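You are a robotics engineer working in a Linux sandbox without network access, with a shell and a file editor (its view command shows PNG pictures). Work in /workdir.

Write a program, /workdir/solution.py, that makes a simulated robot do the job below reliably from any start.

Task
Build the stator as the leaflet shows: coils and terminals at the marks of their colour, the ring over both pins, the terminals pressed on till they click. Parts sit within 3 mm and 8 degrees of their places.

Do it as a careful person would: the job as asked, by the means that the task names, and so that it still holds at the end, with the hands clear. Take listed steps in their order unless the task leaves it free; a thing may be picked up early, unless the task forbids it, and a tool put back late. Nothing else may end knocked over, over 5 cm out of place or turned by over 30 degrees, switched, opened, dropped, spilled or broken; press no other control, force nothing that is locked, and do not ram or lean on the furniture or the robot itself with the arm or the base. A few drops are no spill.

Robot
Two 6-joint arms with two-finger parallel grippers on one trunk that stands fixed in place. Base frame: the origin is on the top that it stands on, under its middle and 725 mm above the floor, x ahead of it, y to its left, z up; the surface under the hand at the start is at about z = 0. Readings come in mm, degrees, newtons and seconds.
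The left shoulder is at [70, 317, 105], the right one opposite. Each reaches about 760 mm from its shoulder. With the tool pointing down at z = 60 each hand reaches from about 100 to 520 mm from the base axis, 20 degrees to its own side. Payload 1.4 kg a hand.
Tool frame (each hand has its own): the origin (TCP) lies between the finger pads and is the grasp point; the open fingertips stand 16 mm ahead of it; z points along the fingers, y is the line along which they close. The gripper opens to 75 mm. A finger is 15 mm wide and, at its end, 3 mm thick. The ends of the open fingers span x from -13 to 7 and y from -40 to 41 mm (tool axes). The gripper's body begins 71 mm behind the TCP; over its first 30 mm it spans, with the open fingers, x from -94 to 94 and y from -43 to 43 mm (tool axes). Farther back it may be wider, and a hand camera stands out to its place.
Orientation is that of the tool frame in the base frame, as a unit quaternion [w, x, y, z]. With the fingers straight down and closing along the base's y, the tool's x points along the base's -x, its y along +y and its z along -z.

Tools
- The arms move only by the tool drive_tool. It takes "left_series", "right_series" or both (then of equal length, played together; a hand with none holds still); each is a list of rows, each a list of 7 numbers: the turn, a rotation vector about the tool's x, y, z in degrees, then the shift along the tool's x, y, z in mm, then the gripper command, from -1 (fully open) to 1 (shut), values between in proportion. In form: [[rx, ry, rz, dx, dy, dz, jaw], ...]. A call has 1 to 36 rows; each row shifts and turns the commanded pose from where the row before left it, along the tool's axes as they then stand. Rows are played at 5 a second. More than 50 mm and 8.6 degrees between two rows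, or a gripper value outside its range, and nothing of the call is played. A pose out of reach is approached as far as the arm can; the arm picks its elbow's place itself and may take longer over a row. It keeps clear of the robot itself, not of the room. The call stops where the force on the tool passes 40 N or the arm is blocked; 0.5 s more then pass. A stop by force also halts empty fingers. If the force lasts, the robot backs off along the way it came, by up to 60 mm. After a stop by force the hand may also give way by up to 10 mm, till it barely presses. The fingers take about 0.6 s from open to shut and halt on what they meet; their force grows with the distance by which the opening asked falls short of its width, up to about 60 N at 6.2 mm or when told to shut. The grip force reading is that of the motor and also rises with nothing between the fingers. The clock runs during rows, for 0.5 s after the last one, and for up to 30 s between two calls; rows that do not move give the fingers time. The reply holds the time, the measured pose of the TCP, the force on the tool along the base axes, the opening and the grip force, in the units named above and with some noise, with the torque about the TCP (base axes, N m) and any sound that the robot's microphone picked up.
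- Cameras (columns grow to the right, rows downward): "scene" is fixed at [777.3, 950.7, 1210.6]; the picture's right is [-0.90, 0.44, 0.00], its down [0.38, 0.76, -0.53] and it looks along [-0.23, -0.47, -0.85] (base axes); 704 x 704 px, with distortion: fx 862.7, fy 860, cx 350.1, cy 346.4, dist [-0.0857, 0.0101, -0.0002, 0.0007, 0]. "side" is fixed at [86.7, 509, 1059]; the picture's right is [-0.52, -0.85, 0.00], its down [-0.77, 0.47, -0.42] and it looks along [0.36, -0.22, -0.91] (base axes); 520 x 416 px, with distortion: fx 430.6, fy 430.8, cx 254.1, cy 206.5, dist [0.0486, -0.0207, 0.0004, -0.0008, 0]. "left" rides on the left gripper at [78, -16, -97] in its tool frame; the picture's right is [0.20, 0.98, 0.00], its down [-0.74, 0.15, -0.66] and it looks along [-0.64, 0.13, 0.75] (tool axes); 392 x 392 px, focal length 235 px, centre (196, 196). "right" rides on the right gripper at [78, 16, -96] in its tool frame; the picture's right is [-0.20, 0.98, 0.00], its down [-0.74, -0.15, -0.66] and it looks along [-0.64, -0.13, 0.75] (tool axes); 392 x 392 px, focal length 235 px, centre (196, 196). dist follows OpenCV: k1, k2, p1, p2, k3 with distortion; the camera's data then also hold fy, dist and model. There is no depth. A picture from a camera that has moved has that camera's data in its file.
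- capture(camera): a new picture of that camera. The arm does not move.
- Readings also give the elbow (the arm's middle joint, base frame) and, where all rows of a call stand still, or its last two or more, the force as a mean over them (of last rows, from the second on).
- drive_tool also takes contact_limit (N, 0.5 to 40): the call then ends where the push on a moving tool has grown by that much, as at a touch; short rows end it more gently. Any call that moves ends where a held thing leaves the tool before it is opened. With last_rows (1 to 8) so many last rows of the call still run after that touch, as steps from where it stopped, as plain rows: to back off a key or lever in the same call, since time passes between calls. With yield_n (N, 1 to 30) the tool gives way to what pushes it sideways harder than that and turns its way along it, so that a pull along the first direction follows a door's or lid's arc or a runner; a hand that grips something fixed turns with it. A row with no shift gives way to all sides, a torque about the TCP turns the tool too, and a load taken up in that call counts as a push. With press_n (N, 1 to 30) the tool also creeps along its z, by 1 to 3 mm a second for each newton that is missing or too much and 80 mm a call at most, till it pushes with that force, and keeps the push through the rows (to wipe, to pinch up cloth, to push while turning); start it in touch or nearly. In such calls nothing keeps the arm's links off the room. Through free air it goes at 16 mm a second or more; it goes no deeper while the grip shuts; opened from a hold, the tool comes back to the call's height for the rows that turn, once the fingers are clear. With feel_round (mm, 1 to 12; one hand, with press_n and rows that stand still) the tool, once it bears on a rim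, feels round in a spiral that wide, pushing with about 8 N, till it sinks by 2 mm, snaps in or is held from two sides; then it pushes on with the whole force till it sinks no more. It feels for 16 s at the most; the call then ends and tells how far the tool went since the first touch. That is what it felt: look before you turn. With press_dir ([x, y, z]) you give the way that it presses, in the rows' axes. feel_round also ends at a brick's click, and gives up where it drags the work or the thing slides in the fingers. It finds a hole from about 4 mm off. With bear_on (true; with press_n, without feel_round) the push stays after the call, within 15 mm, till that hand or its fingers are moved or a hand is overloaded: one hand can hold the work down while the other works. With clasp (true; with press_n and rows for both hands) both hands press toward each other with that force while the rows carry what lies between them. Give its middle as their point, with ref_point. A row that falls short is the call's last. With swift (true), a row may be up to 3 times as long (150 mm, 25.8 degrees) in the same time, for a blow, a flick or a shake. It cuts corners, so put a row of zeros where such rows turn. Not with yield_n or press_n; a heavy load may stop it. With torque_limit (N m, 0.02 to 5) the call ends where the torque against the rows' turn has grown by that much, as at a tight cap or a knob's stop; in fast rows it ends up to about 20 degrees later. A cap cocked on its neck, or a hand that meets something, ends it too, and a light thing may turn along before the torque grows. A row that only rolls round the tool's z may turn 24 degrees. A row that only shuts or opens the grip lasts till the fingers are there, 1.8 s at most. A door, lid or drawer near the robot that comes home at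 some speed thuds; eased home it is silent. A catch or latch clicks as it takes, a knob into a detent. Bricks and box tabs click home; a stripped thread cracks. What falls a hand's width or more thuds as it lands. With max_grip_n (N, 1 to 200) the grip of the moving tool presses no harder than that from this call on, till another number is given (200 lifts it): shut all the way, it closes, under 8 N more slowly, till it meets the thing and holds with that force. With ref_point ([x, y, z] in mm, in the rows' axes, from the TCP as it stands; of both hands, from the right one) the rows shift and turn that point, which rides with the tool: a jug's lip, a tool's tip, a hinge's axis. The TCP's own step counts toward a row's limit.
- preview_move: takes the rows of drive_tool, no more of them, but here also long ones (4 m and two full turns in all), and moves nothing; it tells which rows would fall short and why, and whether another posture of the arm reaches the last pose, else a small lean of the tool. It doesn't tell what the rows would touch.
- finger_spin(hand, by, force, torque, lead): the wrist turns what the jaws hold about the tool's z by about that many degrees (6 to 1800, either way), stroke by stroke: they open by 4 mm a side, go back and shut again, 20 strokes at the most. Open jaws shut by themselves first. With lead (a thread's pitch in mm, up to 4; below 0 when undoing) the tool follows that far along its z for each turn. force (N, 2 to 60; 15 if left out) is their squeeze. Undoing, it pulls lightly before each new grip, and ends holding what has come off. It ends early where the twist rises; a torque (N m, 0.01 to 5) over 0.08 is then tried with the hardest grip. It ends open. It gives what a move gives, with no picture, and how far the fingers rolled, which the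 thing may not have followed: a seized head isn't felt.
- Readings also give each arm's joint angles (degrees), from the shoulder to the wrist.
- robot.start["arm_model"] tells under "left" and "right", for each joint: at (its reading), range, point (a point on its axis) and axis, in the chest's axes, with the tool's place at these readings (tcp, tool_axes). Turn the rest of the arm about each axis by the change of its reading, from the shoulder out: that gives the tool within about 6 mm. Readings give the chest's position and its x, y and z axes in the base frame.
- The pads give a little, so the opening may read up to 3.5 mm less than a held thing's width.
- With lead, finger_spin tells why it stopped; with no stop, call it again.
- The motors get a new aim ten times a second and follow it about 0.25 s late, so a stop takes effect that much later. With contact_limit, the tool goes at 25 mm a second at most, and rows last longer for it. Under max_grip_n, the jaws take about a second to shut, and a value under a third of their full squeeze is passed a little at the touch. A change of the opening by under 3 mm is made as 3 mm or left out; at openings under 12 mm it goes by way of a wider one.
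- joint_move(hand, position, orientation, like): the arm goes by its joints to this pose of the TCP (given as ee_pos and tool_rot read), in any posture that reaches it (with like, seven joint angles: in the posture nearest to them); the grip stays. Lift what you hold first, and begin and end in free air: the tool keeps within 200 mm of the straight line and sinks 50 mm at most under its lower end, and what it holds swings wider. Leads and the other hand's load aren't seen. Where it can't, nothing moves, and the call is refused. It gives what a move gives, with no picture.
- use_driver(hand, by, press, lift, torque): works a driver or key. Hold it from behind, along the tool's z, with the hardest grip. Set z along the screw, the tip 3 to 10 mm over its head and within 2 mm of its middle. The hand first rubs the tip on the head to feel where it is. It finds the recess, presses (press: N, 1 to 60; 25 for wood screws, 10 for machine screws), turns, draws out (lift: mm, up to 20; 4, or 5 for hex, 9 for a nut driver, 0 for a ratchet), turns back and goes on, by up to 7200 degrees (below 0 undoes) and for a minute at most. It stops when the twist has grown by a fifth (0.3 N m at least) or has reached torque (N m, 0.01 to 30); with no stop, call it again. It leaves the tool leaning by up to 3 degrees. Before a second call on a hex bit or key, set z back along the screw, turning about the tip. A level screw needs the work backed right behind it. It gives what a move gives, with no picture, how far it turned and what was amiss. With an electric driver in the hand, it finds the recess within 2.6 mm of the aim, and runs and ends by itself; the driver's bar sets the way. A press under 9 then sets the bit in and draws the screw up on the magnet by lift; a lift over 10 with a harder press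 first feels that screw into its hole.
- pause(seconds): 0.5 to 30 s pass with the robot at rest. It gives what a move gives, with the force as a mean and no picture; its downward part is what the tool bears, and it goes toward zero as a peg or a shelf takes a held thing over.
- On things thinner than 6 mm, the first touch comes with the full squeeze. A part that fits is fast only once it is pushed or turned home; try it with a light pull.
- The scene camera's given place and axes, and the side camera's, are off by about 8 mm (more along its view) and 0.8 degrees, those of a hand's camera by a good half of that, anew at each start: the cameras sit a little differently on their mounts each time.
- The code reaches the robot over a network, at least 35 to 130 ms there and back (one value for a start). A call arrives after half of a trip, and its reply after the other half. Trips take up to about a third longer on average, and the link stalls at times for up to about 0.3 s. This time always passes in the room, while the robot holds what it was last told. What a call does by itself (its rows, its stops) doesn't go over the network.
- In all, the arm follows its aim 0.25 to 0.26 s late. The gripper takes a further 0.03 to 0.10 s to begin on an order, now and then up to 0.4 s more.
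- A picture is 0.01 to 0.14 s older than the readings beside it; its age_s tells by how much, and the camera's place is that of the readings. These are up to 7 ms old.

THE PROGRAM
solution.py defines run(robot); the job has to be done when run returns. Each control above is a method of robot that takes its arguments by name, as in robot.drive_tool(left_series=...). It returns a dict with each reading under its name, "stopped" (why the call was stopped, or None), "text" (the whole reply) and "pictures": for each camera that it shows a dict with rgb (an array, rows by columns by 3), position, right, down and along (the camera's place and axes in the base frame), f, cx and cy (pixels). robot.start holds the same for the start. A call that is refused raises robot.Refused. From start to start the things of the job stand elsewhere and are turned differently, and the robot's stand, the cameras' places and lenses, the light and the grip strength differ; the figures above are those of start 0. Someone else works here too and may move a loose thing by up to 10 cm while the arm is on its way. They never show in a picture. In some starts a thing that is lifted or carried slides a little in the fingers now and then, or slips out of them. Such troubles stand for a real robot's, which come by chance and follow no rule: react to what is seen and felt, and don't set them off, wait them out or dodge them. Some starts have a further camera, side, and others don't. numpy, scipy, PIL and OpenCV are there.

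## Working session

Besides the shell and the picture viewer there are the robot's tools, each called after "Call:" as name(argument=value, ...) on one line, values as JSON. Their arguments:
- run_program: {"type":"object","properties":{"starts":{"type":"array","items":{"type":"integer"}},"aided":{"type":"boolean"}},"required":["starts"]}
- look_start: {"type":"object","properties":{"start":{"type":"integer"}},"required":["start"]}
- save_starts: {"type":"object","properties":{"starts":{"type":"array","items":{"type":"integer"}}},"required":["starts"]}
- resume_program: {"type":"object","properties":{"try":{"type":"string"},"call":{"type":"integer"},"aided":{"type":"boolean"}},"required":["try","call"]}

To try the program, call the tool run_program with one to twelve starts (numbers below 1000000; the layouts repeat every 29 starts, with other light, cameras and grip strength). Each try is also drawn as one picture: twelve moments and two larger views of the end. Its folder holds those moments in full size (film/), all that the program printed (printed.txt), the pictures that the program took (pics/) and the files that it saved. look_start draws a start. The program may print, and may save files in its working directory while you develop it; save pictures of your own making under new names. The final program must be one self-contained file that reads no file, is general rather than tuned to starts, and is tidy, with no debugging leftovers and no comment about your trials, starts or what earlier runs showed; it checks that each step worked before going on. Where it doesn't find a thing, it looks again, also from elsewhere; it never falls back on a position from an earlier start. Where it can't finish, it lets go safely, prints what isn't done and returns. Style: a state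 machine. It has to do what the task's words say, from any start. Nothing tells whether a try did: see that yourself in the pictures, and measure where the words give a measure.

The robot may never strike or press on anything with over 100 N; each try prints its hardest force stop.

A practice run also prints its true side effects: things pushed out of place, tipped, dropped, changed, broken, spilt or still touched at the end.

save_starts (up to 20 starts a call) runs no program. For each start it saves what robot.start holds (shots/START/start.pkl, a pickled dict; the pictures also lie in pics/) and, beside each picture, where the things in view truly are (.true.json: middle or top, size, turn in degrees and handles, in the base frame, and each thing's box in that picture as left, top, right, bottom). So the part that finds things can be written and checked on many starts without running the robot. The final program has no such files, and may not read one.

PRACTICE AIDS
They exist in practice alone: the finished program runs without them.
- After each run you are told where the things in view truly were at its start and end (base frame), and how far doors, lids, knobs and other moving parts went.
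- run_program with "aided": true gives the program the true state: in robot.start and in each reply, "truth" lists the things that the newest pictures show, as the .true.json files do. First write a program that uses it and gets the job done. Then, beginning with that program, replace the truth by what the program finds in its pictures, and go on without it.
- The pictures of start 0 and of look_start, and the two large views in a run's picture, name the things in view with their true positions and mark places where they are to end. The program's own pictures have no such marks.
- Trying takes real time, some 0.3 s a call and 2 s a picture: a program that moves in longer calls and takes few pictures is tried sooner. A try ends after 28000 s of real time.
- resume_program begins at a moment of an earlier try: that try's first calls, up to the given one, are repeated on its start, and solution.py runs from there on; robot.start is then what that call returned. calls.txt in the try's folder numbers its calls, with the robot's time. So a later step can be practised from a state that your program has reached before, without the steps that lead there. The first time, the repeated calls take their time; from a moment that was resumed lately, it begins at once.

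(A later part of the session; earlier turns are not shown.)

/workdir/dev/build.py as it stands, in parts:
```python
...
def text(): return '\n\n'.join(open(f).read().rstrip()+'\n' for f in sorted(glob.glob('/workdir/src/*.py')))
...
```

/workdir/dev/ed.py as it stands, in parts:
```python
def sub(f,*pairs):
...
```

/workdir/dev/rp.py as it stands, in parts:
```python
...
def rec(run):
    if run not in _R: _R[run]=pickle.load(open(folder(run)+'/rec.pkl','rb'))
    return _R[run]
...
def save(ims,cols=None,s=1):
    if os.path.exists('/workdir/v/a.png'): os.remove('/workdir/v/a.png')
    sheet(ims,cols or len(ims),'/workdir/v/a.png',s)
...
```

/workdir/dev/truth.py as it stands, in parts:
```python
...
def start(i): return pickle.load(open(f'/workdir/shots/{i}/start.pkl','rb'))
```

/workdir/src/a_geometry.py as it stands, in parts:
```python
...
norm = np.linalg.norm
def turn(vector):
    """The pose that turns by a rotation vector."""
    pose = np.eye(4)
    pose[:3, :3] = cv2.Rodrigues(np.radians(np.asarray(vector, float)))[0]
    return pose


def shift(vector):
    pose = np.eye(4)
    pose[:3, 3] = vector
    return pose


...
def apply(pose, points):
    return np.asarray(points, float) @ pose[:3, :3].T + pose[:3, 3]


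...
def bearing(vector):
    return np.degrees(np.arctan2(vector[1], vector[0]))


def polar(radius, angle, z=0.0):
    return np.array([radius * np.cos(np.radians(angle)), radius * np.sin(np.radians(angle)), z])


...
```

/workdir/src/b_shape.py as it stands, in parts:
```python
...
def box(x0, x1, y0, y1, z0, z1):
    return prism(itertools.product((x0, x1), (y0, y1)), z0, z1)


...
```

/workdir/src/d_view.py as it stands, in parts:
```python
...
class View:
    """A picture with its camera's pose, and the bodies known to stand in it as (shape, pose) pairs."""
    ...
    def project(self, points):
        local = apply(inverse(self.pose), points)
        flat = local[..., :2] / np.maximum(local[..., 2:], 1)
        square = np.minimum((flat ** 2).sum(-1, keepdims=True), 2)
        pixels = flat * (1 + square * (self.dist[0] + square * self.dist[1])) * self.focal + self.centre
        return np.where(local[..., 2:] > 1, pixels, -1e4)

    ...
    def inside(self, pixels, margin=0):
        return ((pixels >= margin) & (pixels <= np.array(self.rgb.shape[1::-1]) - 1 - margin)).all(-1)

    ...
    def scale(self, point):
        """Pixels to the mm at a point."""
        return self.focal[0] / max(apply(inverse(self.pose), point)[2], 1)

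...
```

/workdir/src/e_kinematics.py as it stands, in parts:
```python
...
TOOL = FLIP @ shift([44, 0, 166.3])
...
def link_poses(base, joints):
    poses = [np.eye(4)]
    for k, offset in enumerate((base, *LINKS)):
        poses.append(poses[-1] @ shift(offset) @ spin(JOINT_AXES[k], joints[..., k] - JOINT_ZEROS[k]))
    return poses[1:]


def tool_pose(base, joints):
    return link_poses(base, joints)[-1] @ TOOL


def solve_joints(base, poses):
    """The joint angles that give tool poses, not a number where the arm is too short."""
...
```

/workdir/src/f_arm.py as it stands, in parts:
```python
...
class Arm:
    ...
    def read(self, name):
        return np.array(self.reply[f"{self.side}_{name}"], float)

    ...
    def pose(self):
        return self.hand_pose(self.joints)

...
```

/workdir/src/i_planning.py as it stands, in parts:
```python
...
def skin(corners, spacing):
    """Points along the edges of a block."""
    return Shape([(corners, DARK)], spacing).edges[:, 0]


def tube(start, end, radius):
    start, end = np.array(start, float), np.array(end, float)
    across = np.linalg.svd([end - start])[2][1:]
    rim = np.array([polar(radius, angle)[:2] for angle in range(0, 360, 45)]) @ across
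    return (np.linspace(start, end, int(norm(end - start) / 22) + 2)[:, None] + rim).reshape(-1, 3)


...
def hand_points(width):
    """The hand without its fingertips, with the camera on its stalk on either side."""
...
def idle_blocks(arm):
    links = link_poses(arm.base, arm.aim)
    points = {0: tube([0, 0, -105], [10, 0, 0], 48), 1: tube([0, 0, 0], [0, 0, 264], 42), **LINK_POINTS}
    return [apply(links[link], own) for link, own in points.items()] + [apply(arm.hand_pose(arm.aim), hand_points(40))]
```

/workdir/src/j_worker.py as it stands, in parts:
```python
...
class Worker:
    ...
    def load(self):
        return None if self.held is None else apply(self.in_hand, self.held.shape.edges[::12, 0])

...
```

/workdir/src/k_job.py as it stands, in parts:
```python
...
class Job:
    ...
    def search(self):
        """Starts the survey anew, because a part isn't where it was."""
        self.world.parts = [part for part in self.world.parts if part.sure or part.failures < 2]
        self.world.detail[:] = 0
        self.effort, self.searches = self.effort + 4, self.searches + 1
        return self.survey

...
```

```bash
cd /workdir; cat dev/q12.py; echo ----; cat dev/q11.py; echo ----; cat dev/q9.py; echo ---; cat dev/rp.py; echo ---; cat dev/mp.py; echo; cat dev/wrap.py; ls; ls runs 2>/dev/null | tail -5
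```

```text
from S import *
import pickle,sys,glob
from PIL import Image,ImageDraw
class R: pass
c=[]
for d in glob.glob('/workdir/shots/*'):
    st=pickle.load(open(d+'/start.pkl','rb'));r=R();r.start=st
    for side in ('left','right'):
        arm=Arm(r,side);L=link_poses(arm.base,arm.aim)
        for cam in ('scene','side'):
            if cam not in st['pictures']: continue
            v=View(st['pictures'][cam]);e=apply(inverse(L[3]),v.pose[:3,3]);p=v.project(apply(L[3],[0,0,-60]))
            if v.inside(p,70): c.append((e/norm(e),v.scale(L[3][:3,3]),d,side,cam,v,arm,L,p))
pick=sorted(c,key=lambda x:-abs(x[0][1])*x[1]**.3)[:4]+sorted(c,key=lambda x:-x[0][2]*x[1]**.1)[:1]+sorted(c,key=lambda x:-x[0][0]*x[1]**.3)[:1]
out=Image.new('RGB',(1500,1000))
for m,(e,s,d,side,cam,v,arm,L,p) in enumerate(pick):
    r=230*s;im=Image.fromarray(np.uint8(255*(v.rgb/255)**.7)).transform((500,500),Image.EXTENT,(p[0]-r,p[1]-r,p[0]+r,p[1]+r),Image.BICUBIC);dr=ImageDraw.Draw(im)
    P=lambda pts:(v.project(pts)-p+r)*250/r
    for k,col in ((2,'cyan'),(3,'red')):
        for u,w in P(apply(L[k],LINK_POINTS[k])): dr.rectangle([u-1,w-1,u,w],fill=col)
    for u,w in P(apply(arm.pose,hand_points(75))): dr.point([u,w],fill='yellow')
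    for x in range(0,141,20):
        u,w=P(apply(L[3],[x,0,-74]));dr.ellipse([u-2,w-2,u+2,w+2],fill='lime')
    dr.text((3,3),f'{d[15:]} {side} {cam} {e.round(2)}',fill=(255,0,255));out.paste(im,(500*(m%3),500*(m//3)))
out.save('/workdir/v/a.png')
----
from why import *
np.set_printoptions(linewidth=200,suppress=True)
def diag(job,goal):
    arm,w=job.arm,job.worker;ob=Obstacles(job.world,w.held)
    for n,j in (('start',arm.aim),('goal',goal)):
        print(n,j.round(),arm.hand_pose(j)[:3,3].round(),arm.hand_pose(j)[:3,2].round(1),travel_depths(arm,ob,j,arm.span,w.load).round(),flying_height(arm,j,arm.span,w.load).round())
    import time
    for seed in range(5):
        t=time.time();p=plan_path(arm,ob,goal,arm.span,w.load,1,np.random.default_rng(seed).normal(0,[25,6,6,10,10,25],(56,6)));print(round(time.time()-t,1),p and np.round(p).astype(int).tolist())
if __name__=='__main__':
  ims=[]
  for c in (128,135):
    job=snap('033_start11',c,'set_down');w=job.worker
    goal=job.arm.joints_for(w.within_reach(raised(job.move.pose,HOVER)@inverse(w.in_hand)));diag(job,goal)
  save([hmap(job,[150,-200],350,marks=[job.arm.pose[:3,3],job.move.pose[:3,3]])])
----
from q11 import *
L=rec('033_start9')
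for c in range(511,515): print(L[c][2]['text'][:420])
job=snap('033_start9',516,'fetch');print(np.round(job.arm.barred))
for j in job.arm.barred:
    lk=link_poses(job.arm.base,j);print([l[:3,3].round().tolist() for l in lk[2:]],job.arm.hand_pose(j)[:3,3].round(),(job.arm.hand_pose(j)@job.arm.eye)[:3,3].round())
job=snap('033_start9',521,'fetch');p=job.part
m=plan_move(job.world,job.arm,p,job.release_poses(p));diag(job,job.arm.joints_for(raised(m.hand,HOVER)))
---
"""replay: job=at(run,call) runs the present code on the recorded replies, from the last snapshot before call"""
from viz import *
import S,pickle,glob,sys,re,os
from logs import sheet
def views(arm,L):
    """picture number -> view, for the working arm's camera"""
    out={};p=0;width=75
    for name,kw,r in L:
        if isinstance(r,dict) and arm.side+'_width' in r: width=r[arm.side+'_width']
        if name=='capture':
            p+=1
            if kw['camera']==arm.side:
                v=View(r['pictures'][arm.side]);v.joints,v.width=solve_joints(arm.base,v.pose@inverse(arm.mount)),width;out[p]=arm.placed(v)
    return out
class Stop(BaseException): pass
class Fake:
    def __init__(s,L,i,end): s.L,s.i,s.end,s.start=L,i,end,L[0][2]
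    Refused=type('R',(Exception,),{})
    def __getattr__(s,n):
        if n.startswith('_'): raise AttributeError(n)
        def g(**kw):
            if s.i>=s.end or s.i+1>=len(s.L): raise Stop
            s.i+=1;assert s.L[s.i][0]==n,(s.i,n,s.L[s.i][0]);return s.L[s.i][2]
        return g
def folder(run): return glob.glob(f'/workdir/runs/{run}*')[0]
_R={}
def rec(run):
    if run not in _R: _R[run]=pickle.load(open(folder(run)+'/rec.pkl','rb'))
    return _R[run]
def show(*a): print(*['%.2f'%x if isinstance(x,(float,np.floating)) else np.array2string(x,precision=1) if isinstance(x,np.ndarray) and x.size<7 else x for x in a])
def at(run,call,verbose=False,first=None):
    L=rec(run);snaps=sorted((int(m[1]),m[2]!='choose',m[2],f) for f in glob.glob(folder(run)+'/snap_*_*.pkl') for m in [re.search(r'snap_(\d+)_(\w+)\.pkl',f)] if int(m[1])<=(call if first is None else first))
    S.note=show if verbose else lambda *a:None
    if snaps:
        i,_,st,f=snaps[-1];job=pickle.load(open(f,'rb'));r=Fake(L,i,call)
        for o in [job]+job.arms: o.robot=r
        st=getattr(job,st)
    else: job=S.Job(Fake(L,0,call));st=None
    job.state=st or job.state
    try: job.run()
    except Stop: pass
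    return job
def pcall(run,p): return [i for i,x in enumerate(rec(run)) if x[0]=='capture'][p-1]
def atp(run,p,after=True,**k):
    """job just after (or before) picture p was dealt with, and the view"""
    job=at(run,pcall(run,p)-(not after),**k);return job,views(job.arm,rec(run)[:pcall(run,p)+1])[p]
def parts(job):
    for p in job.world.parts: print('%-16s'%p,p.place.round(1),p.pose[2,:3].round(2),round(bearing(p.pose[:3,0])),'q%.0f d%.2f'%(p.quality,p.detail),'placed'*p.placed,p.failures or '')
def ov(job,v,s=2): return overlay(v,[(p.shape,p.pose) for p in job.world.parts]+[(housing_shape(),job.world.housing)],s)
def save(ims,cols=None,s=1):
    if os.path.exists('/workdir/v/a.png'): os.remove('/workdir/v/a.png')
    sheet(ims,cols or len(ims),'/workdir/v/a.png',s)
def path_of(run,call):
    job=at(run,call-1);arm=job.arm;L=rec(run);rows=np.array(L[call][1][arm.side+'_series']);P=[tool_pose(arm.base,arm.aim)]
    for r in rows: P.append(P[-1]@shift(r[3:6])@turn(r[:3]))
    return job,solve_joints(arm.base,np.array(P))
def show_path(run,c,world=None):
    job,J=path_of(run,c);arm=job.arm;ob=Obstacles(world or job.world);r=rec(run)[c][2]
    print(c,r.get('stopped'),r[arm.side+'_ee_pos'],r[arm.side+'_joint angles'])
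    for j in J:
        h=arm.hand_pose(j);w=round(arm.span)
        print(j.round(),h[:3,3].round(),h[:3,2].round(1),'tips',[round(float(ob.depth(h,tip_points(w),l))) for l in range(3)],'hand',[round(float(ob.depth(h,hand_points(w),l))) for l in range(4)],np.round(travel_depth(arm,ob,j,w)))
    return job
def crops(run,ps,place,cols=6,r=40,s=3,rad=50):
    ims=[]
    for p in ps:
        job,v=atp(run,p)
        near=[q for q in job.world.parts if norm(q.place[:2]-place[:2])<rad]
        for q in near: print(p,q,q.place.round(1),q.pose[2,:3].round(2),round(bearing(q.pose[:3,2])),round(q.quality),round(q.detail,2),q.sure)
        x,y=v.project(np.array(place,float)).round().astype(int).clip(0,391)
        im=np.pad(np.uint8(v.rgb),((r,r),(r,r),(0,0)))[y:y+2*r,x:x+2*r];o=np.pad(np.array(overlay(v,[(q.shape,q.pose) for q in near],s)),((s*r,s*r),(s*r,s*r),(0,0)))[s*y:s*y+2*s*r,s*x:s*x+2*s*r]
        ims+=[cv2.resize(im,None,None,s,s,cv2.INTER_CUBIC),o]
    save(ims,cols)
---
from rp import *
def snap(run,c,st='*'): 
    job=pickle.load(open(sorted(glob.glob(folder(run)+f'/snap_{c}_{st}.pkl' if c!='end' else folder(run)+'/snap_end.pkl'))[-1],'rb'));return job
def hmap(job,centre,r=300,but=(),marks=(),s=2):
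    ob=Obstacles(job.world,*but);H=ob.maps[0]
    im=cv2.applyColorMap(np.uint8(np.clip(np.sqrt(H/120)*255,0,255)),cv2.COLORMAP_TURBO)[...,::-1].copy()
    px=lambda p:tuple(((np.array(p[:2])-MAP_LOW)/2).astype(int).tolist())
    cv2.circle(im,px(job.arm.base),24,(255,255,255),1)
    for m in marks: cv2.circle(im,px(m),2,(255,255,255),-1)
    x,y=px(centre);R=r//2;im=cv2.copyMakeBorder(im,R,R,R,R,0)[y:y+2*R,x:x+2*R]
    return cv2.resize(im[::-1],None,None,s,s,0)
_snap=snap
def snap(*a):
    job=_snap(*a)
    for arm in job.arms:
        if len(arm.errors)==18: arm.errors=np.r_[arm.errors,0,0]
    return job

import sys;sys.path.insert(0,'/workdir/dev')
from harness import *
def run(robot): go(robot)
dev
pics
runs
shots
solution.py
src
src_bak_034
start0
v
037_start158
037_start164
037_start166
037_start171
038_start153
```

```bash
cd /workdir/dev; python3 - <<'E'
import pickle,glob,re
for f in sorted(glob.glob('/workdir/runs/*/rec.pkl')):
    try: L=pickle.load(open(f,'rb'))
    except Exception as e: print(f,e);continue
    for i,(n,kw,r) in enumerate(L):
        if isinstance(r,dict) and n in('drive_tool','joint_move') and re.search('leant|blocked',r['text']):
            print(f.split('/')[3],i,n,[k for k in kw],[l for l in r['text'].splitlines() if re.search('leant|blocked',l)],r['left_joint angles'] if 'left_series' in kw else r['right_joint angles'])
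E
```

```text
027_start7 426 drive_tool ['right_series'] ['the right forearm leant on something, up to 5 N'] [79.8, 53.5, 0.0, 44.6, 37.8, 114.8, -97.6]
029_start13 518 drive_tool ['right_series'] ['the right forearm leant on something, up to 8 N'] [107.0, -11.5, 0.0, 122.1, 84.9, 102.3, -67.7]
033_start12 8 drive_tool ['left_series'] ['the left forearm leant on something, up to 45 N', 'stopped in row 7 (left hand): the arm was blocked; the commanded pose is now the measured one'] [-35.2, -16.8, 0.0, 106.3, 89.4, 90.6, 2.7]
033_start16 8 drive_tool ['left_series'] ['the left forearm leant on something, up to 27 N', 'stopped in row 6 (left hand): the arm was blocked; the commanded pose is now the measured one'] [-23.0, -15.0, 0.0, 106.0, 84.7, 90.8, 5.1]
034_start23 8 drive_tool ['left_series'] ['the left forearm leant on something, up to 25 N', 'stopped in row 6 (left hand): the arm was blocked; the commanded pose is now the measured one'] [-19.5, -15.1, 0.0, 106.4, 85.5, 90.6, 5.7]
```

View /workdir/v/a.png

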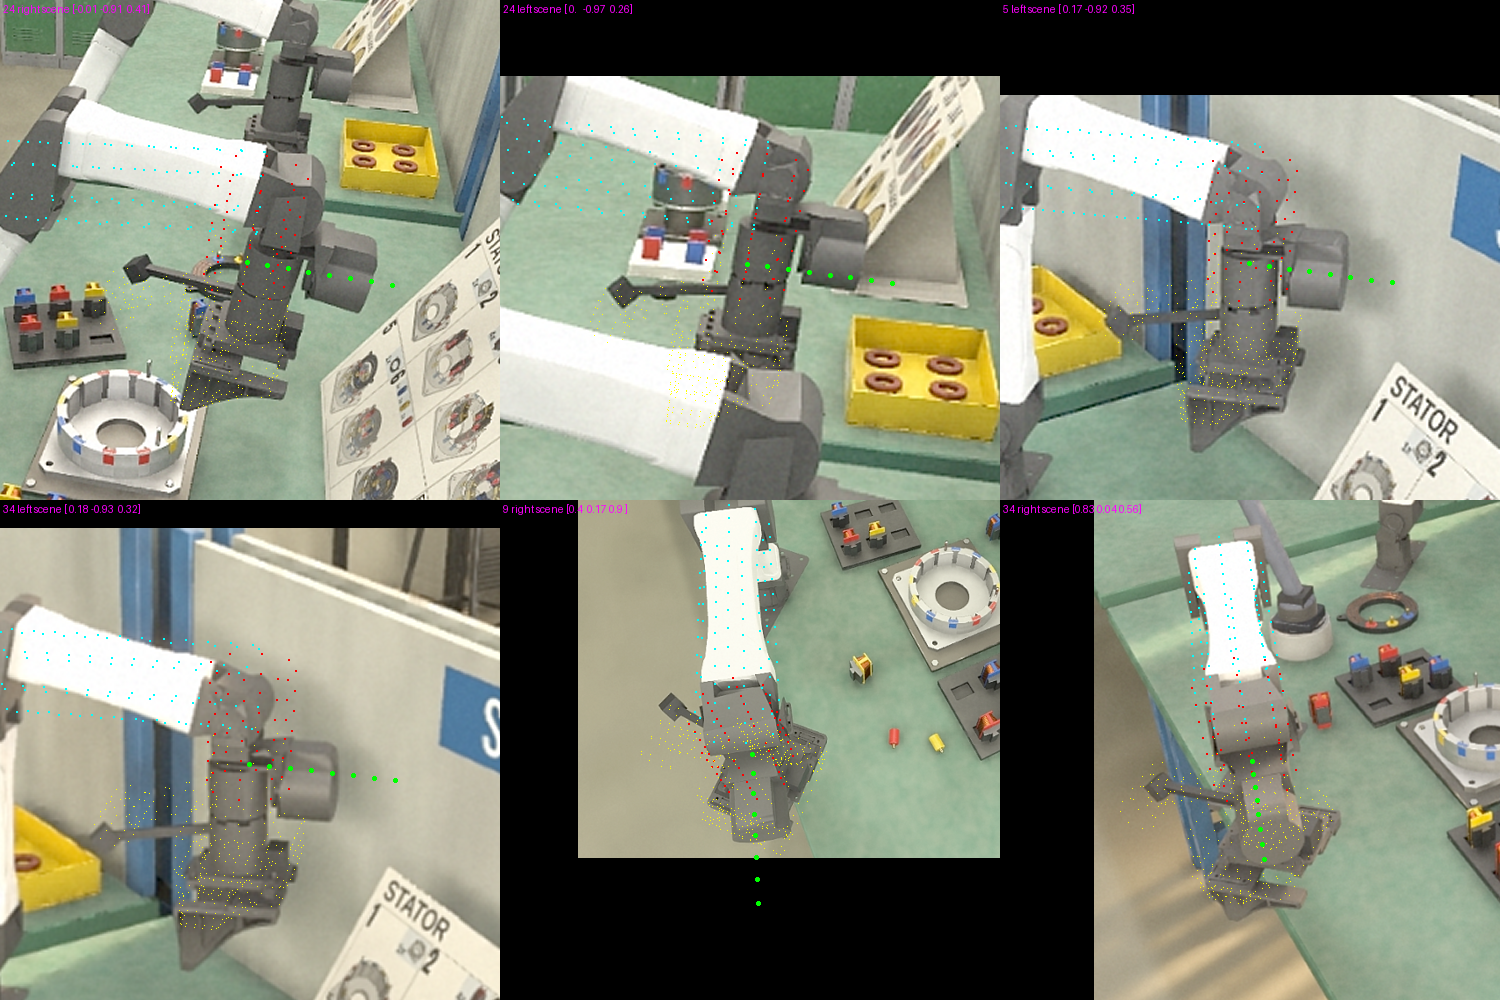

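```bash
cd /workdir/dev; cat S.py; cat ed.py; python3 - <<'E'
from ed import sub
sub('i','LINK_POINTS = {2: tube([0, 0, 0], [245, 0, 60], 40), 3: tube([0, 0, 20], [0, 0, -95], 40)}',
'''# The forearm, and the wrist with the motor that stands out from it.
LINK_POINTS = {2: np.vstack([tube([0, 0, 0], [40, 0, 60], 40), tube([40, 0, 60], [245, 0, 60], 36)]),
               3: np.vstack([tube([0, 0, 20], [0, 0, -95], 38), tube([40, 0, -74], [100, 0, -74], 36),
                             tube([99, 0, -74], [100, 0, -74], 16)])}''')
E
cat > q13.py <<'E'
from mp import *
np.set_printoptions(linewidth=200,suppress=True)
def rows_path(run,c):
    L=rec(run);side=[k[:-7] for k in L[c][1] if k.endswith('_series')][0]
    r=L[c][2];base=np.array([60,300. if side=='left' else -300,105])
    prev=[x[2] for x in L[:c] if isinstance(x[2],dict) and side+'_ee_pos' in x[2]][-1]
    P=shift(prev[side+'_ee_pos']);P[:3,:3]=Rotation.from_quat(np.roll(prev[side+'_tool_rot'],-1)).as_matrix();P=[P]
    for row in np.array(L[c][1][side+'_series']): P.append(P[-1]@shift(row[3:6])@turn(row[:3]))
    return base,solve_joints(base,np.array(P))
if __name__=='__main__':
  for run,c in (('027_start7',426),('029_start13',518)):
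    base,J=rows_path(run,c);print(run)
    for j in J:
        lk=link_poses(base,j)
        print(j.round(),[round(float(norm(apply(lk[k],p)[:,:2],axis=1).min())) for k,p in LINK_POINTS.items()],round(float(norm(apply(lk[5]@TOOL,hand_points(50))[:,:2],axis=1).min())),apply(lk[3],[100,0,-74]).round())
E
python3 q13.py; ls ../runs/038_start153; grep -n "709\|708" ../runs/037_start153/calls.txt | cut -c1-600
```

```text
import glob as _g
for _f in sorted(_g.glob('/workdir/src/*.py')): exec(compile(open(_f).read(),_f,'exec'))
np.set_printoptions(suppress=True,precision=2,linewidth=200)
def note(*a): pass
def sub(f,*pairs):
    import glob
    p=glob.glob('/workdir/src/'+f+'_*.py')[0];s=open(p).read()
    for a,b in zip(pairs[::2],pairs[1::2]):
        if isinstance(a,tuple):
            i=s.index(a[0]);j=s.index(a[1],i) if a[1] else len(s);s=s[:i]+b+s[j:]
        else:
            assert s.count(a)==1,(f,s.count(a),a);s=s.replace(a,b)
    open(p,'w').write(s)
027_start7
[83. 24. 66. 57.  5. 81.] [59, 83] 114 [118. 193. 401.]
[83. 20. 64. 58.  5. 81.] [59, 72] 100 [115. 171. 438.]
[83. 17. 63. 59.  5. 81.] [59, 60] 86 [112. 146. 474.]
[83. 13. 61. 60.  5. 81.] [59, 57] 75 [109. 119. 507.]
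[83.  9. 60. 61.  5. 81.] [62, 57] 66 [105.  88. 539.]
[83.  6. 58. 62.  5. 81.] [78, 57] 50 [101.  55. 568.]
[83. 10. 55. 59.  0. 83.] [66, 60] 67 [108.  80. 563.]
[82. 15. 51. 55. -5. 86.] [65, 63] 81 [116. 103. 557.]
[ 82.  20.  48.  52. -10.  89.] [68, 67] 99 [124. 126. 549.]
[ 81.  25.  45.  48. -15.  92.] [71, 78] 121 [132. 147. 539.]
[ 80.  30.  41.  45. -20.  95.] [74, 94] 145 [140. 168. 527.]
[ 80.  35.  38.  42. -25.  98.] [77, 112] 169 [149. 187. 513.]
[ 80.  38.  39.  41. -25.  98.] [77, 126] 184 [153. 211. 481.]
[ 80.  41.  40.  40. -25.  98.] [77, 140] 198 [157. 232. 448.]
[ 80.  44.  42.  39. -25.  98.] [77, 153] 210 [161. 251. 414.]
[ 80.  47.  43.  39. -25.  98.] [78, 165] 220 [164. 269. 379.]
[ 80.  50.  44.  38. -25.  98.] [75, 177] 229 [167. 283. 342.]
[ 80.  53.  45.  37. -25.  98.] [73, 186] 236 [169. 296. 305.]
[ 80.  53.  45.  37. -25.  98.] [73, 186] 236 [169. 296. 305.]
029_start13
[104. -22. 132.  78. -20.  56.] [120, 40] 87 [ -2. -45. 234.]
[105. -18. 129.  80. -17.  60.] [105, 28] 81 [-10. -35. 235.]
[106. -14. 125.  82. -15.  64.] [91, 14] 78 [-19. -26. 236.]
[107. -11. 121.  85. -12.  68.] [75, 6] 70 [-28. -16. 236.]
[107. -11. 121.  85. -12.  68.] [75, 6] 70 [-28. -16. 236.]
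calls.txt
film
film.png
printed.txt
solution.py
559:559 708.6 s drive_tool
560:560 708.7 s preview_move
708:708 902.6 s preview_move
709:709 909.0 s drive_tool
```

```bash
cd /workdir/dev; cat > q14.py <<'E'
from S import *
import pickle,sys,glob
from PIL import Image,ImageDraw
c=[]
for d in glob.glob('/workdir/shots/*'):
    st=pickle.load(open(d+'/start.pkl','rb'))
    for cam in ('scene','side'):
        if cam not in st['pictures']: continue
        v=View(st['pictures'][cam]);p=v.project(np.array([[0,0,0.],[0,0,450]]))
        if v.inside(p,10).all(): c.append((bearing(v.pose[:3,3]),d,cam,v))
c.sort(key=lambda x:x[0]);print([(round(x[0]),x[1][15:],x[2]) for x in c])
pick=[c[int(i)] for i in np.linspace(0,len(c)-1,6)]
out=Image.new('RGB',(1500,1000))
for m,(b,d,cam,v) in enumerate(pick):
    p=v.project(np.array([0,0,300.]));r=380*v.scale(np.array([0,0,300.]))
    im=Image.fromarray(np.uint8(255*(v.rgb/255)**.7)).transform((500,500),Image.EXTENT,(p[0]-r,p[1]-r,p[0]+r,p[1]+r),Image.BICUBIC);dr=ImageDraw.Draw(im)
    P=lambda pts:(v.project(pts)-p+r)*250/r
    for z in range(0,901,100):
        for u,w in P(np.array([polar(28,a,z) for a in range(0,360,20)])): dr.point([u,w],fill='red')
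    dr.text((3,3),f'{d[15:]} {cam} {round(b)}',fill=(255,0,255));out.paste(im,(500*(m%3),500*(m//3)))
out.save('/workdir/v/a.png')
E
python3 q14.py
```

```text
[(-139, '30', 'side'), (-134, '9', 'side'), (-126, '7', 'scene'), (-121, '19', 'scene'), (-119, '27', 'scene'), (-119, '15', 'scene'), (-115, '24', 'side'), (-115, '10', 'side'), (-114, '7', 'side'), (-112, '25', 'scene'), (-103, '27', 'side'), (-102, '15', 'side'), (-98, '11', 'scene'), (-96, '11', 'side'), (-96, '5', 'side'), (-91, '23', 'side'), (-91, '25', 'side'), (-90, '3', 'side'), (-86, '13', 'side'), (-79, '12', 'side'), (-79, '20', 'side'), (-77, '28', 'side'), (-74, '34', 'side'), (-70, '28', 'scene'), (-68, '16', 'side'), (-67, '24', 'scene'), (-65, '19', 'side'), (-64, '4', 'side'), (-63, '34', 'scene'), (-62, '12', 'scene'), (-60, '9', 'scene'), (-59, '23', 'scene'), (-58, '5', 'scene'), (-57, '16', 'scene'), (-50, '13', 'scene'), (-22, '20', 'scene'), (-19, '46', 'side'), (-12, '1', 'scene'), (-5, '17', 'side'), (-2, '10', 'scene'), (0, '18', 'side'), (1, '26', 'scene'), (2, '6', 'scene'), (11, '2', 'scene'), (12, '21', 'scene'), (21, '30', 'scene'), (30, '14', 'side'), (73, '17', 'scene'), (76, '1', 'side'), (77, '46', 'scene'), (83, '26', 'side'), (88, '3', 'scene'), (100, '21', 'side'), (101, '4', 'scene'), (118, '18', 'scene'), (132, '14', 'scene')]
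```

View /workdir/v/a.png

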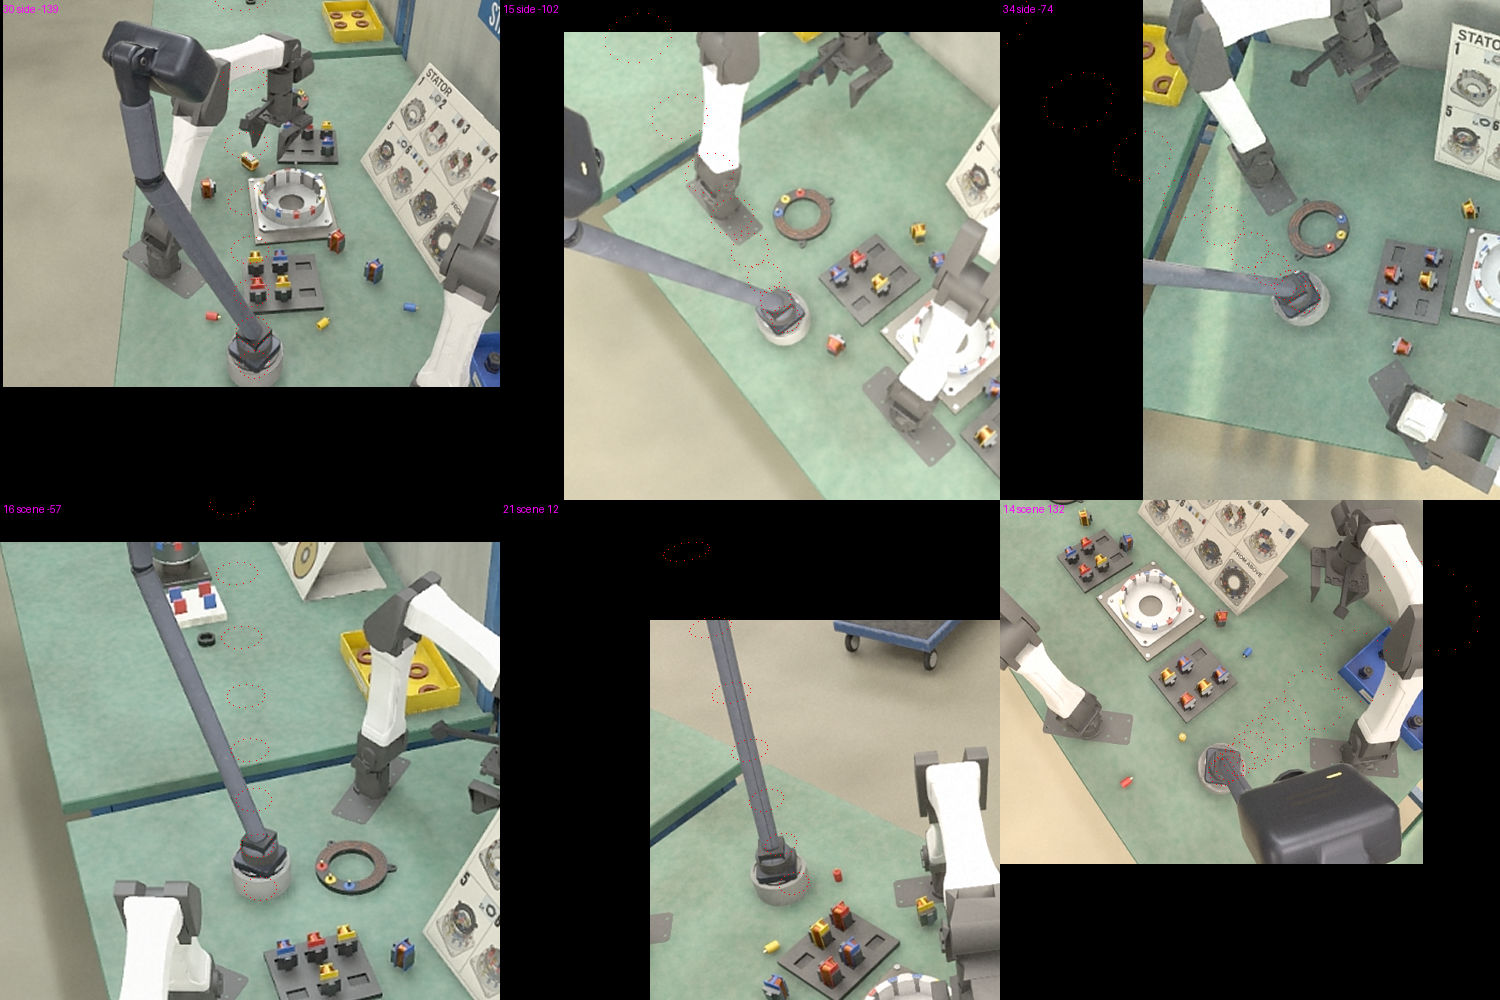

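```bash
cd /workdir/dev; cat > q15.py <<'E'
exec(open('q14.py').read().replace("out.save","#").replace("print(","("))
def ray(m,u,w):
    b,d,cam,v=pick[m];p=v.project(np.array([0,0,300.]));r=380*v.scale(np.array([0,0,300.]))
    px=np.array([u-500*(m%3),w-500*(m//3)])*r/250+p-r
    return v,px
def tri(obs):
    o=[ray(*x) for x in obs]
    f=least_squares(lambda P:np.concatenate([v.project(P)-px for v,px in o]),[-100,0,500.]);print(f.x,f.fun.round())
tri([(0,150,181),(1,574,235),(3,143,568)])
tri([(0,255,335),(1,778,302),(2,1298,285),(3,261,838),(4,773,848)])
E
python3 q15.py
cat > q14b.py <<'E'
s=open('q14.py').read().replace("polar(28,a,z) for","polar(20,a,z)-np.interp(z,[95,590],[0,175])*X for").replace("range(0,901,100)","range(100,801,50)").replace("np.linspace(0,len(c)-1,6)","np.linspace(1,len(c)-2,6)").replace("r=380","r=480")
exec(s)
E
python3 q14b.py >/dev/null
```

```text
[-160.14   -2.56  548.9 ] [ 2. -2. -5. -2. -1.  9.]
[  3.5   -7.06 102.16] [ 2. -4.  1. -1. -4.  1. -3.  7.  4. -3.]
```

View /workdir/v/a.png

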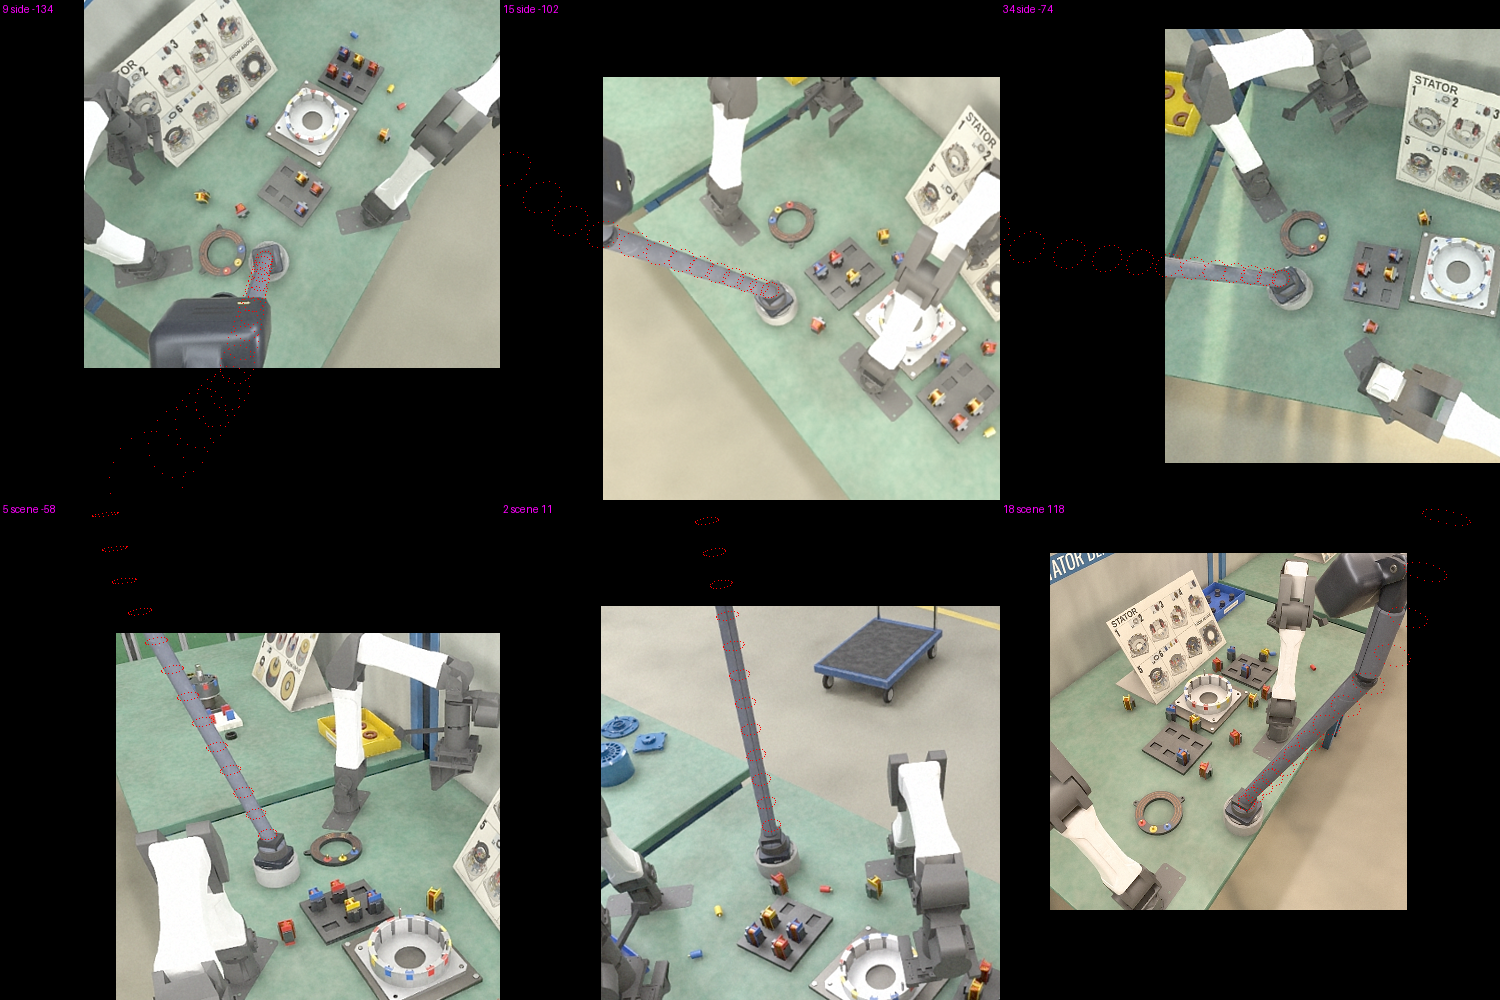

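```bash
cd /workdir/dev; cat > q16.py <<'E'
from S import *
import pickle,sys,glob
from PIL import Image,ImageDraw
c=[]
H=np.array([-90,0,690.])
for d in glob.glob('/workdir/shots/*'):
    st=pickle.load(open(d+'/start.pkl','rb'))
    for cam in ('scene','side'):
        if cam not in st['pictures']: continue
        v=View(st['pictures'][cam]);p=v.project(H)
        if v.inside(p,0): c.append((bearing(v.pose[:3,3]-H),d,cam,v))
c.sort(key=lambda x:x[0]);print([(round(x[0]),x[1][15:],x[2]) for x in c])
pick=[c[int(i)] for i in np.linspace(0,len(c)-1,6)]
out=Image.new('RGB',(1500,1000))
B=np.array(box(*eval(sys.argv[1])))
for m,(b,d,cam,v) in enumerate(pick):
    p=v.project(H);r=200*v.scale(H)
    im=Image.fromarray(np.uint8(255*(v.rgb/255)**.7)).transform((500,500),Image.EXTENT,(p[0]-r,p[1]-r,p[0]+r,p[1]+r),Image.BICUBIC);dr=ImageDraw.Draw(im)
    P=lambda pts:(v.project(pts)-p+r)*250/r
    for u,w in P(skin(B,5)): dr.point([u,w],fill='red')
    for u,w in P(np.linspace([0,0,95],[-160,0,550],60)): dr.point([u,w],fill='yellow')
    dr.text((3,3),f'{d[15:]} {cam} {round(b)} {(v.pose[:3,3]-H).round()}',fill=(255,0,255));out.paste(im,(500*(m%3),500*(m//3)))
out.save('/workdir/v/a.png')
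E
python3 q16.py "(-160,-20,-80,80,640,740)"; python3 - <<'E'
from q13 import *
L=rec('027_start7');print(L[426][2]['text'][:1200]); base,J=rows_path('027_start7',426)
for j in J[3:9]:
    lk=link_poses(base,j);print(lk[2][:3,3].round(),lk[3][:3,3].round(),lk[4][:3,3].round(),(lk[5]@TOOL)[:3,3].round())
E
```

```text
[(-133, '30', 'side'), (-123, '7', 'scene'), (-115, '15', 'scene'), (-106, '25', 'scene'), (-98, '9', 'side'), (-76, '27', 'side'), (-68, '28', 'scene'), (-66, '25', 'side'), (83, '21', 'side'), (90, '4', 'scene'), (105, '14', 'scene'), (106, '18', 'scene')]
time_s: 521.6
left_ee_pos: [172.6, 435.3, 170.1]
left_tool_rot: [0.032, -0.422, 0.906, 0.017]
left_ft_force: [0.0, 0.1, 0.0]
left_moment: [0.01, -0.03, 0.0]
left_width: 74.9
left_grasp_force: 0.1
left_joint angles: [-50.0, -14.0, 0.0, 106.0, 84.0, 90.2, -0.1]
left_elbow: [32.3, 266.1, 361.0]
right_ee_pos: [278.9, 302.0, 142.0]
right_tool_rot: [-0.331, 0.904, -0.1, 0.253]
right_ft_force: [-1.8, -8.2, -2.0]
right_moment: [0.07, -0.03, 0.03]
right_width: 70.2
right_grasp_force: 0.0
right_joint angles: [79.8, 53.5, 0.0, 44.6, 37.8, 114.8, -97.6]
right_elbow: [100.9, -71.1, 262.0]
right joints allow a turn about the tool's z of: [20.0, -20.0]
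the right forearm leant on something, up to 5 N
chest position: [0.0, -0.0, 105.0]
chest axes: [[1.0, 0.0, 0.0], [0.0, 1.0, 0.0], [0.0, 0.0, 1.0]]
[  69. -221.  362.] [ 95.  -3. 487.] [101.  49. 435.] [142. 162. 312.]
[  67. -238.  366.] [ 91. -32. 509.] [ 98.  25. 462.] [140. 146. 348.]
[  65. -254.  368.] [ 88. -62. 530.] [ 95.  -2. 486.] [138. 127. 382.]
[  69. -232.  365.] [ 94. -37. 521.] [101.  24. 480.] [161. 153. 383.]
[  72. -211.  360.] [100. -11. 511.] [109.  51. 472.] [184. 177. 384.]
[  76. -190.  353.] [107.  13. 499.] [116.  76. 462.] [207. 199. 383.]
```

View /workdir/v/a.png

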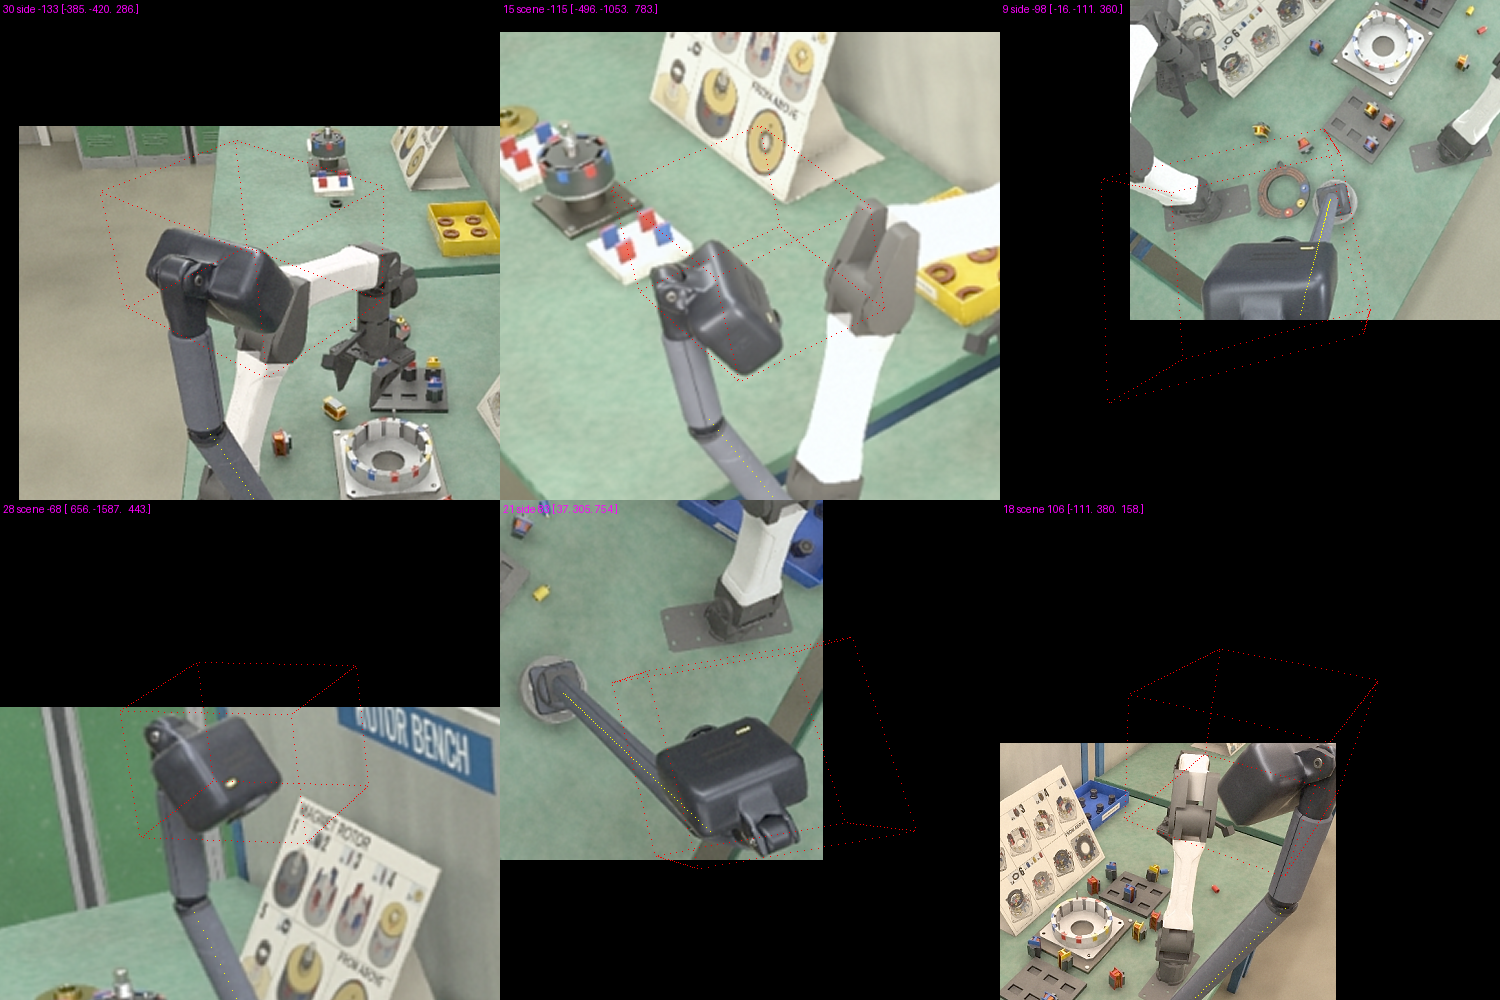

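```bash
cd /workdir/dev; python3 - <<'E'
from q13 import *
from scipy.spatial.distance import cdist
L=rec('027_start7');base,J=rows_path('027_start7',426)
class R: start=L[426][2]|{'pictures':L[0][2]['pictures']}
class A:
    base=np.array([60,300.,105]);aim=np.array([50,-14,106,84,0,0.])
    def hand_pose(s,j): return tool_pose(s.base,j)
B=idle_blocks(A())
for j in J[-6:]:
    lk=link_poses(base,j);print([[round(cdist(apply(lk[k],p),b).min()) for b in B] for k,p in LINK_POINTS.items()])
print(pickle.load(open('benches.pkl','rb'))[7])
E
grep -n "def find_leaflet" -A32 ../src/g_finding.py; grep -n "def leaflet_shape" -A12 ../src/c_models.py; cat q10.py
```

```text
[[299, 123, 125, 301, 233], [237, 61, 51, 157, 150]]
[[269, 106, 108, 289, 210], [206, 54, 39, 141, 117]]
[[241, 94, 96, 274, 189], [174, 48, 44, 127, 89]]
[[212, 86, 93, 260, 172], [143, 45, 59, 116, 57]]
[[183, 81, 97, 247, 157], [111, 40, 76, 111, 28]]
[[183, 81, 97, 247, 157], [111, 40, 76, 111, 28]]
('runs/027_start7', array([[   0.02,   -1.  ,    0.  ,  216.09],
       [   1.  ,    0.02,    0.  , -304.19],
       [   0.  ,    0.  ,    1.  ,    0.  ],
       [   0.  ,    0.  ,    0.  ,    1.  ]]), array([[  -0.98,   -0.17,    0.  ,  440.95],
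       [   0.17,   -0.98,    0.  , -245.84],
       [   0.  ,    0.  ,    1.  ,    0.  ],
       [   0.  ,    0.  ,    0.  ,    1.  ]]), 'right')
40:def find_leaflet(views, housing):
41-    """Seeks the outline of the leaflet, which faces the housing from beyond it. Returns its pose."""
42-    corners = np.array([[0, -208, 0], [0, 208, 0], [-150, 208, 260], [-150, -208, 260]])
43-    outline = [(np.linspace(a, b, 9)[1:-1], 8 * (c - b) / norm(c - b))
44-               for a, b, c in zip(corners, np.roll(corners, -1, 0), np.roll(corners, -2, 0))]
45-    sides = [np.vstack([points + side * inward for points, inward in outline]) for side in (1, -1)]
46-    offsets = grid(np.arange(-330, -100, 6), np.arange(-200, 201, 6), [0]).reshape(-1, 1, 3)
47-    lights = []
48-    for view in views:
49-        paper = np.log(view.rgb[..., 0] + 20) * ramp(view.rgb.min(-1) / (view.rgb.max(-1) + 1), 0.3, 0.5)
50-        lights.append(np.dstack([cv2.GaussianBlur(paper, (0, 0), 1), view.uncovered()]))
51-    best = 0, np.eye(4)
52-    for yaw in range(0, 360, 2):
53-        frame = shift(housing[:3, 3]) @ turn(yaw * Z)
54-        if frame[:3, 0] @ housing[:3, 3] < 0.3 * norm(housing[:3, 3]):
55-            scores = 0
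56-            for view, light in zip(views, lights):
57-                inside, outside = (sample(light, view.project(apply(frame, points + offsets))) for points in sides)
58-                contrast = np.clip(inside[..., 0] - outside[..., 0], -0.1, 0.3) - 0.08
59-                scores += (contrast * inside[..., 1] * outside[..., 1]).sum(1)
60-            if scores.max() > best[0]:
61-                best = scores.max(), frame @ shift(offsets[scores.argmax(), 0])
62-    return best[1]
63-
64-
65-@dataclass(eq=False)
66-class Part:
67-    """A coil, ring or terminal. Detail is the pixels per mm at which it was last seen, and evidence says how sure
68-    it is which end of a terminal is which."""
69-    kind: str
70-    colour: int
71-    pose: np.ndarray
72-    detail: float = 0.0
102:def leaflet_shape(margin=0):
103-    """Its origin is in the middle of its foot, and x points to the reader."""
104-    section = ((margin, 0), (margin - 150, 260 + margin), (-190 - margin, 0))
105-    return Shape([([[x, y, z] for x, z in section for y in (-208 - margin, 208 + margin)], DARK)])
from S import *
import pickle
from PIL import Image,ImageDraw
seen=pickle.load(open('benches.pkl','rb'));ks=[0,6,12,16,5,3,7,11,18,20,26,15]
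out=Image.new('RGB',(4*390,3*300))
for m,k in enumerate(ks):
    st=pickle.load(open(f'/workdir/shots/{k}/start.pkl','rb'));v=View(st['pictures']['scene'])
    d,h,l,side=seen[k];h2=find_housing(v)[1];n=-l[:3,0];yaw=bearing(h[:3,0]);b=yaw+90*round((bearing(n)-yaw)/90)
    F=shift(h2[:3,3])@turn(b*Z);g=grid(np.arange(780,-780,-4.),np.arange(800,-400,-4.));P=np.dstack([g[...,1],g[...,0],0*g[...,0]])
    im=Image.fromarray(np.uint8(sample(v.rgb,v.project(apply(F,P)))));dr=ImageDraw.Draw(im);dr.text((3,3),str(k),fill=(255,0,255))
    for x in (400,500,600): dr.line([(0,(800-x)/4),(15,(800-x)/4)],fill='red');dr.line([(375,(800-x)/4),(390,(800-x)/4)],fill='red');dr.line([(190,(800-x)/4),(200,(800-x)/4)],fill='red')
    for y in (300,-300,0):
        p=apply(inverse(F),[60*abs(y)/300,y,0]);u,w=(780-p[1])/4,(800-p[0])/4;dr.ellipse([u-4,w-4,u+4,w+4],outline='yellow')
    out.paste(im,(390*(m%4),300*(m//4)))
out.save('/workdir/v/a.png')
```

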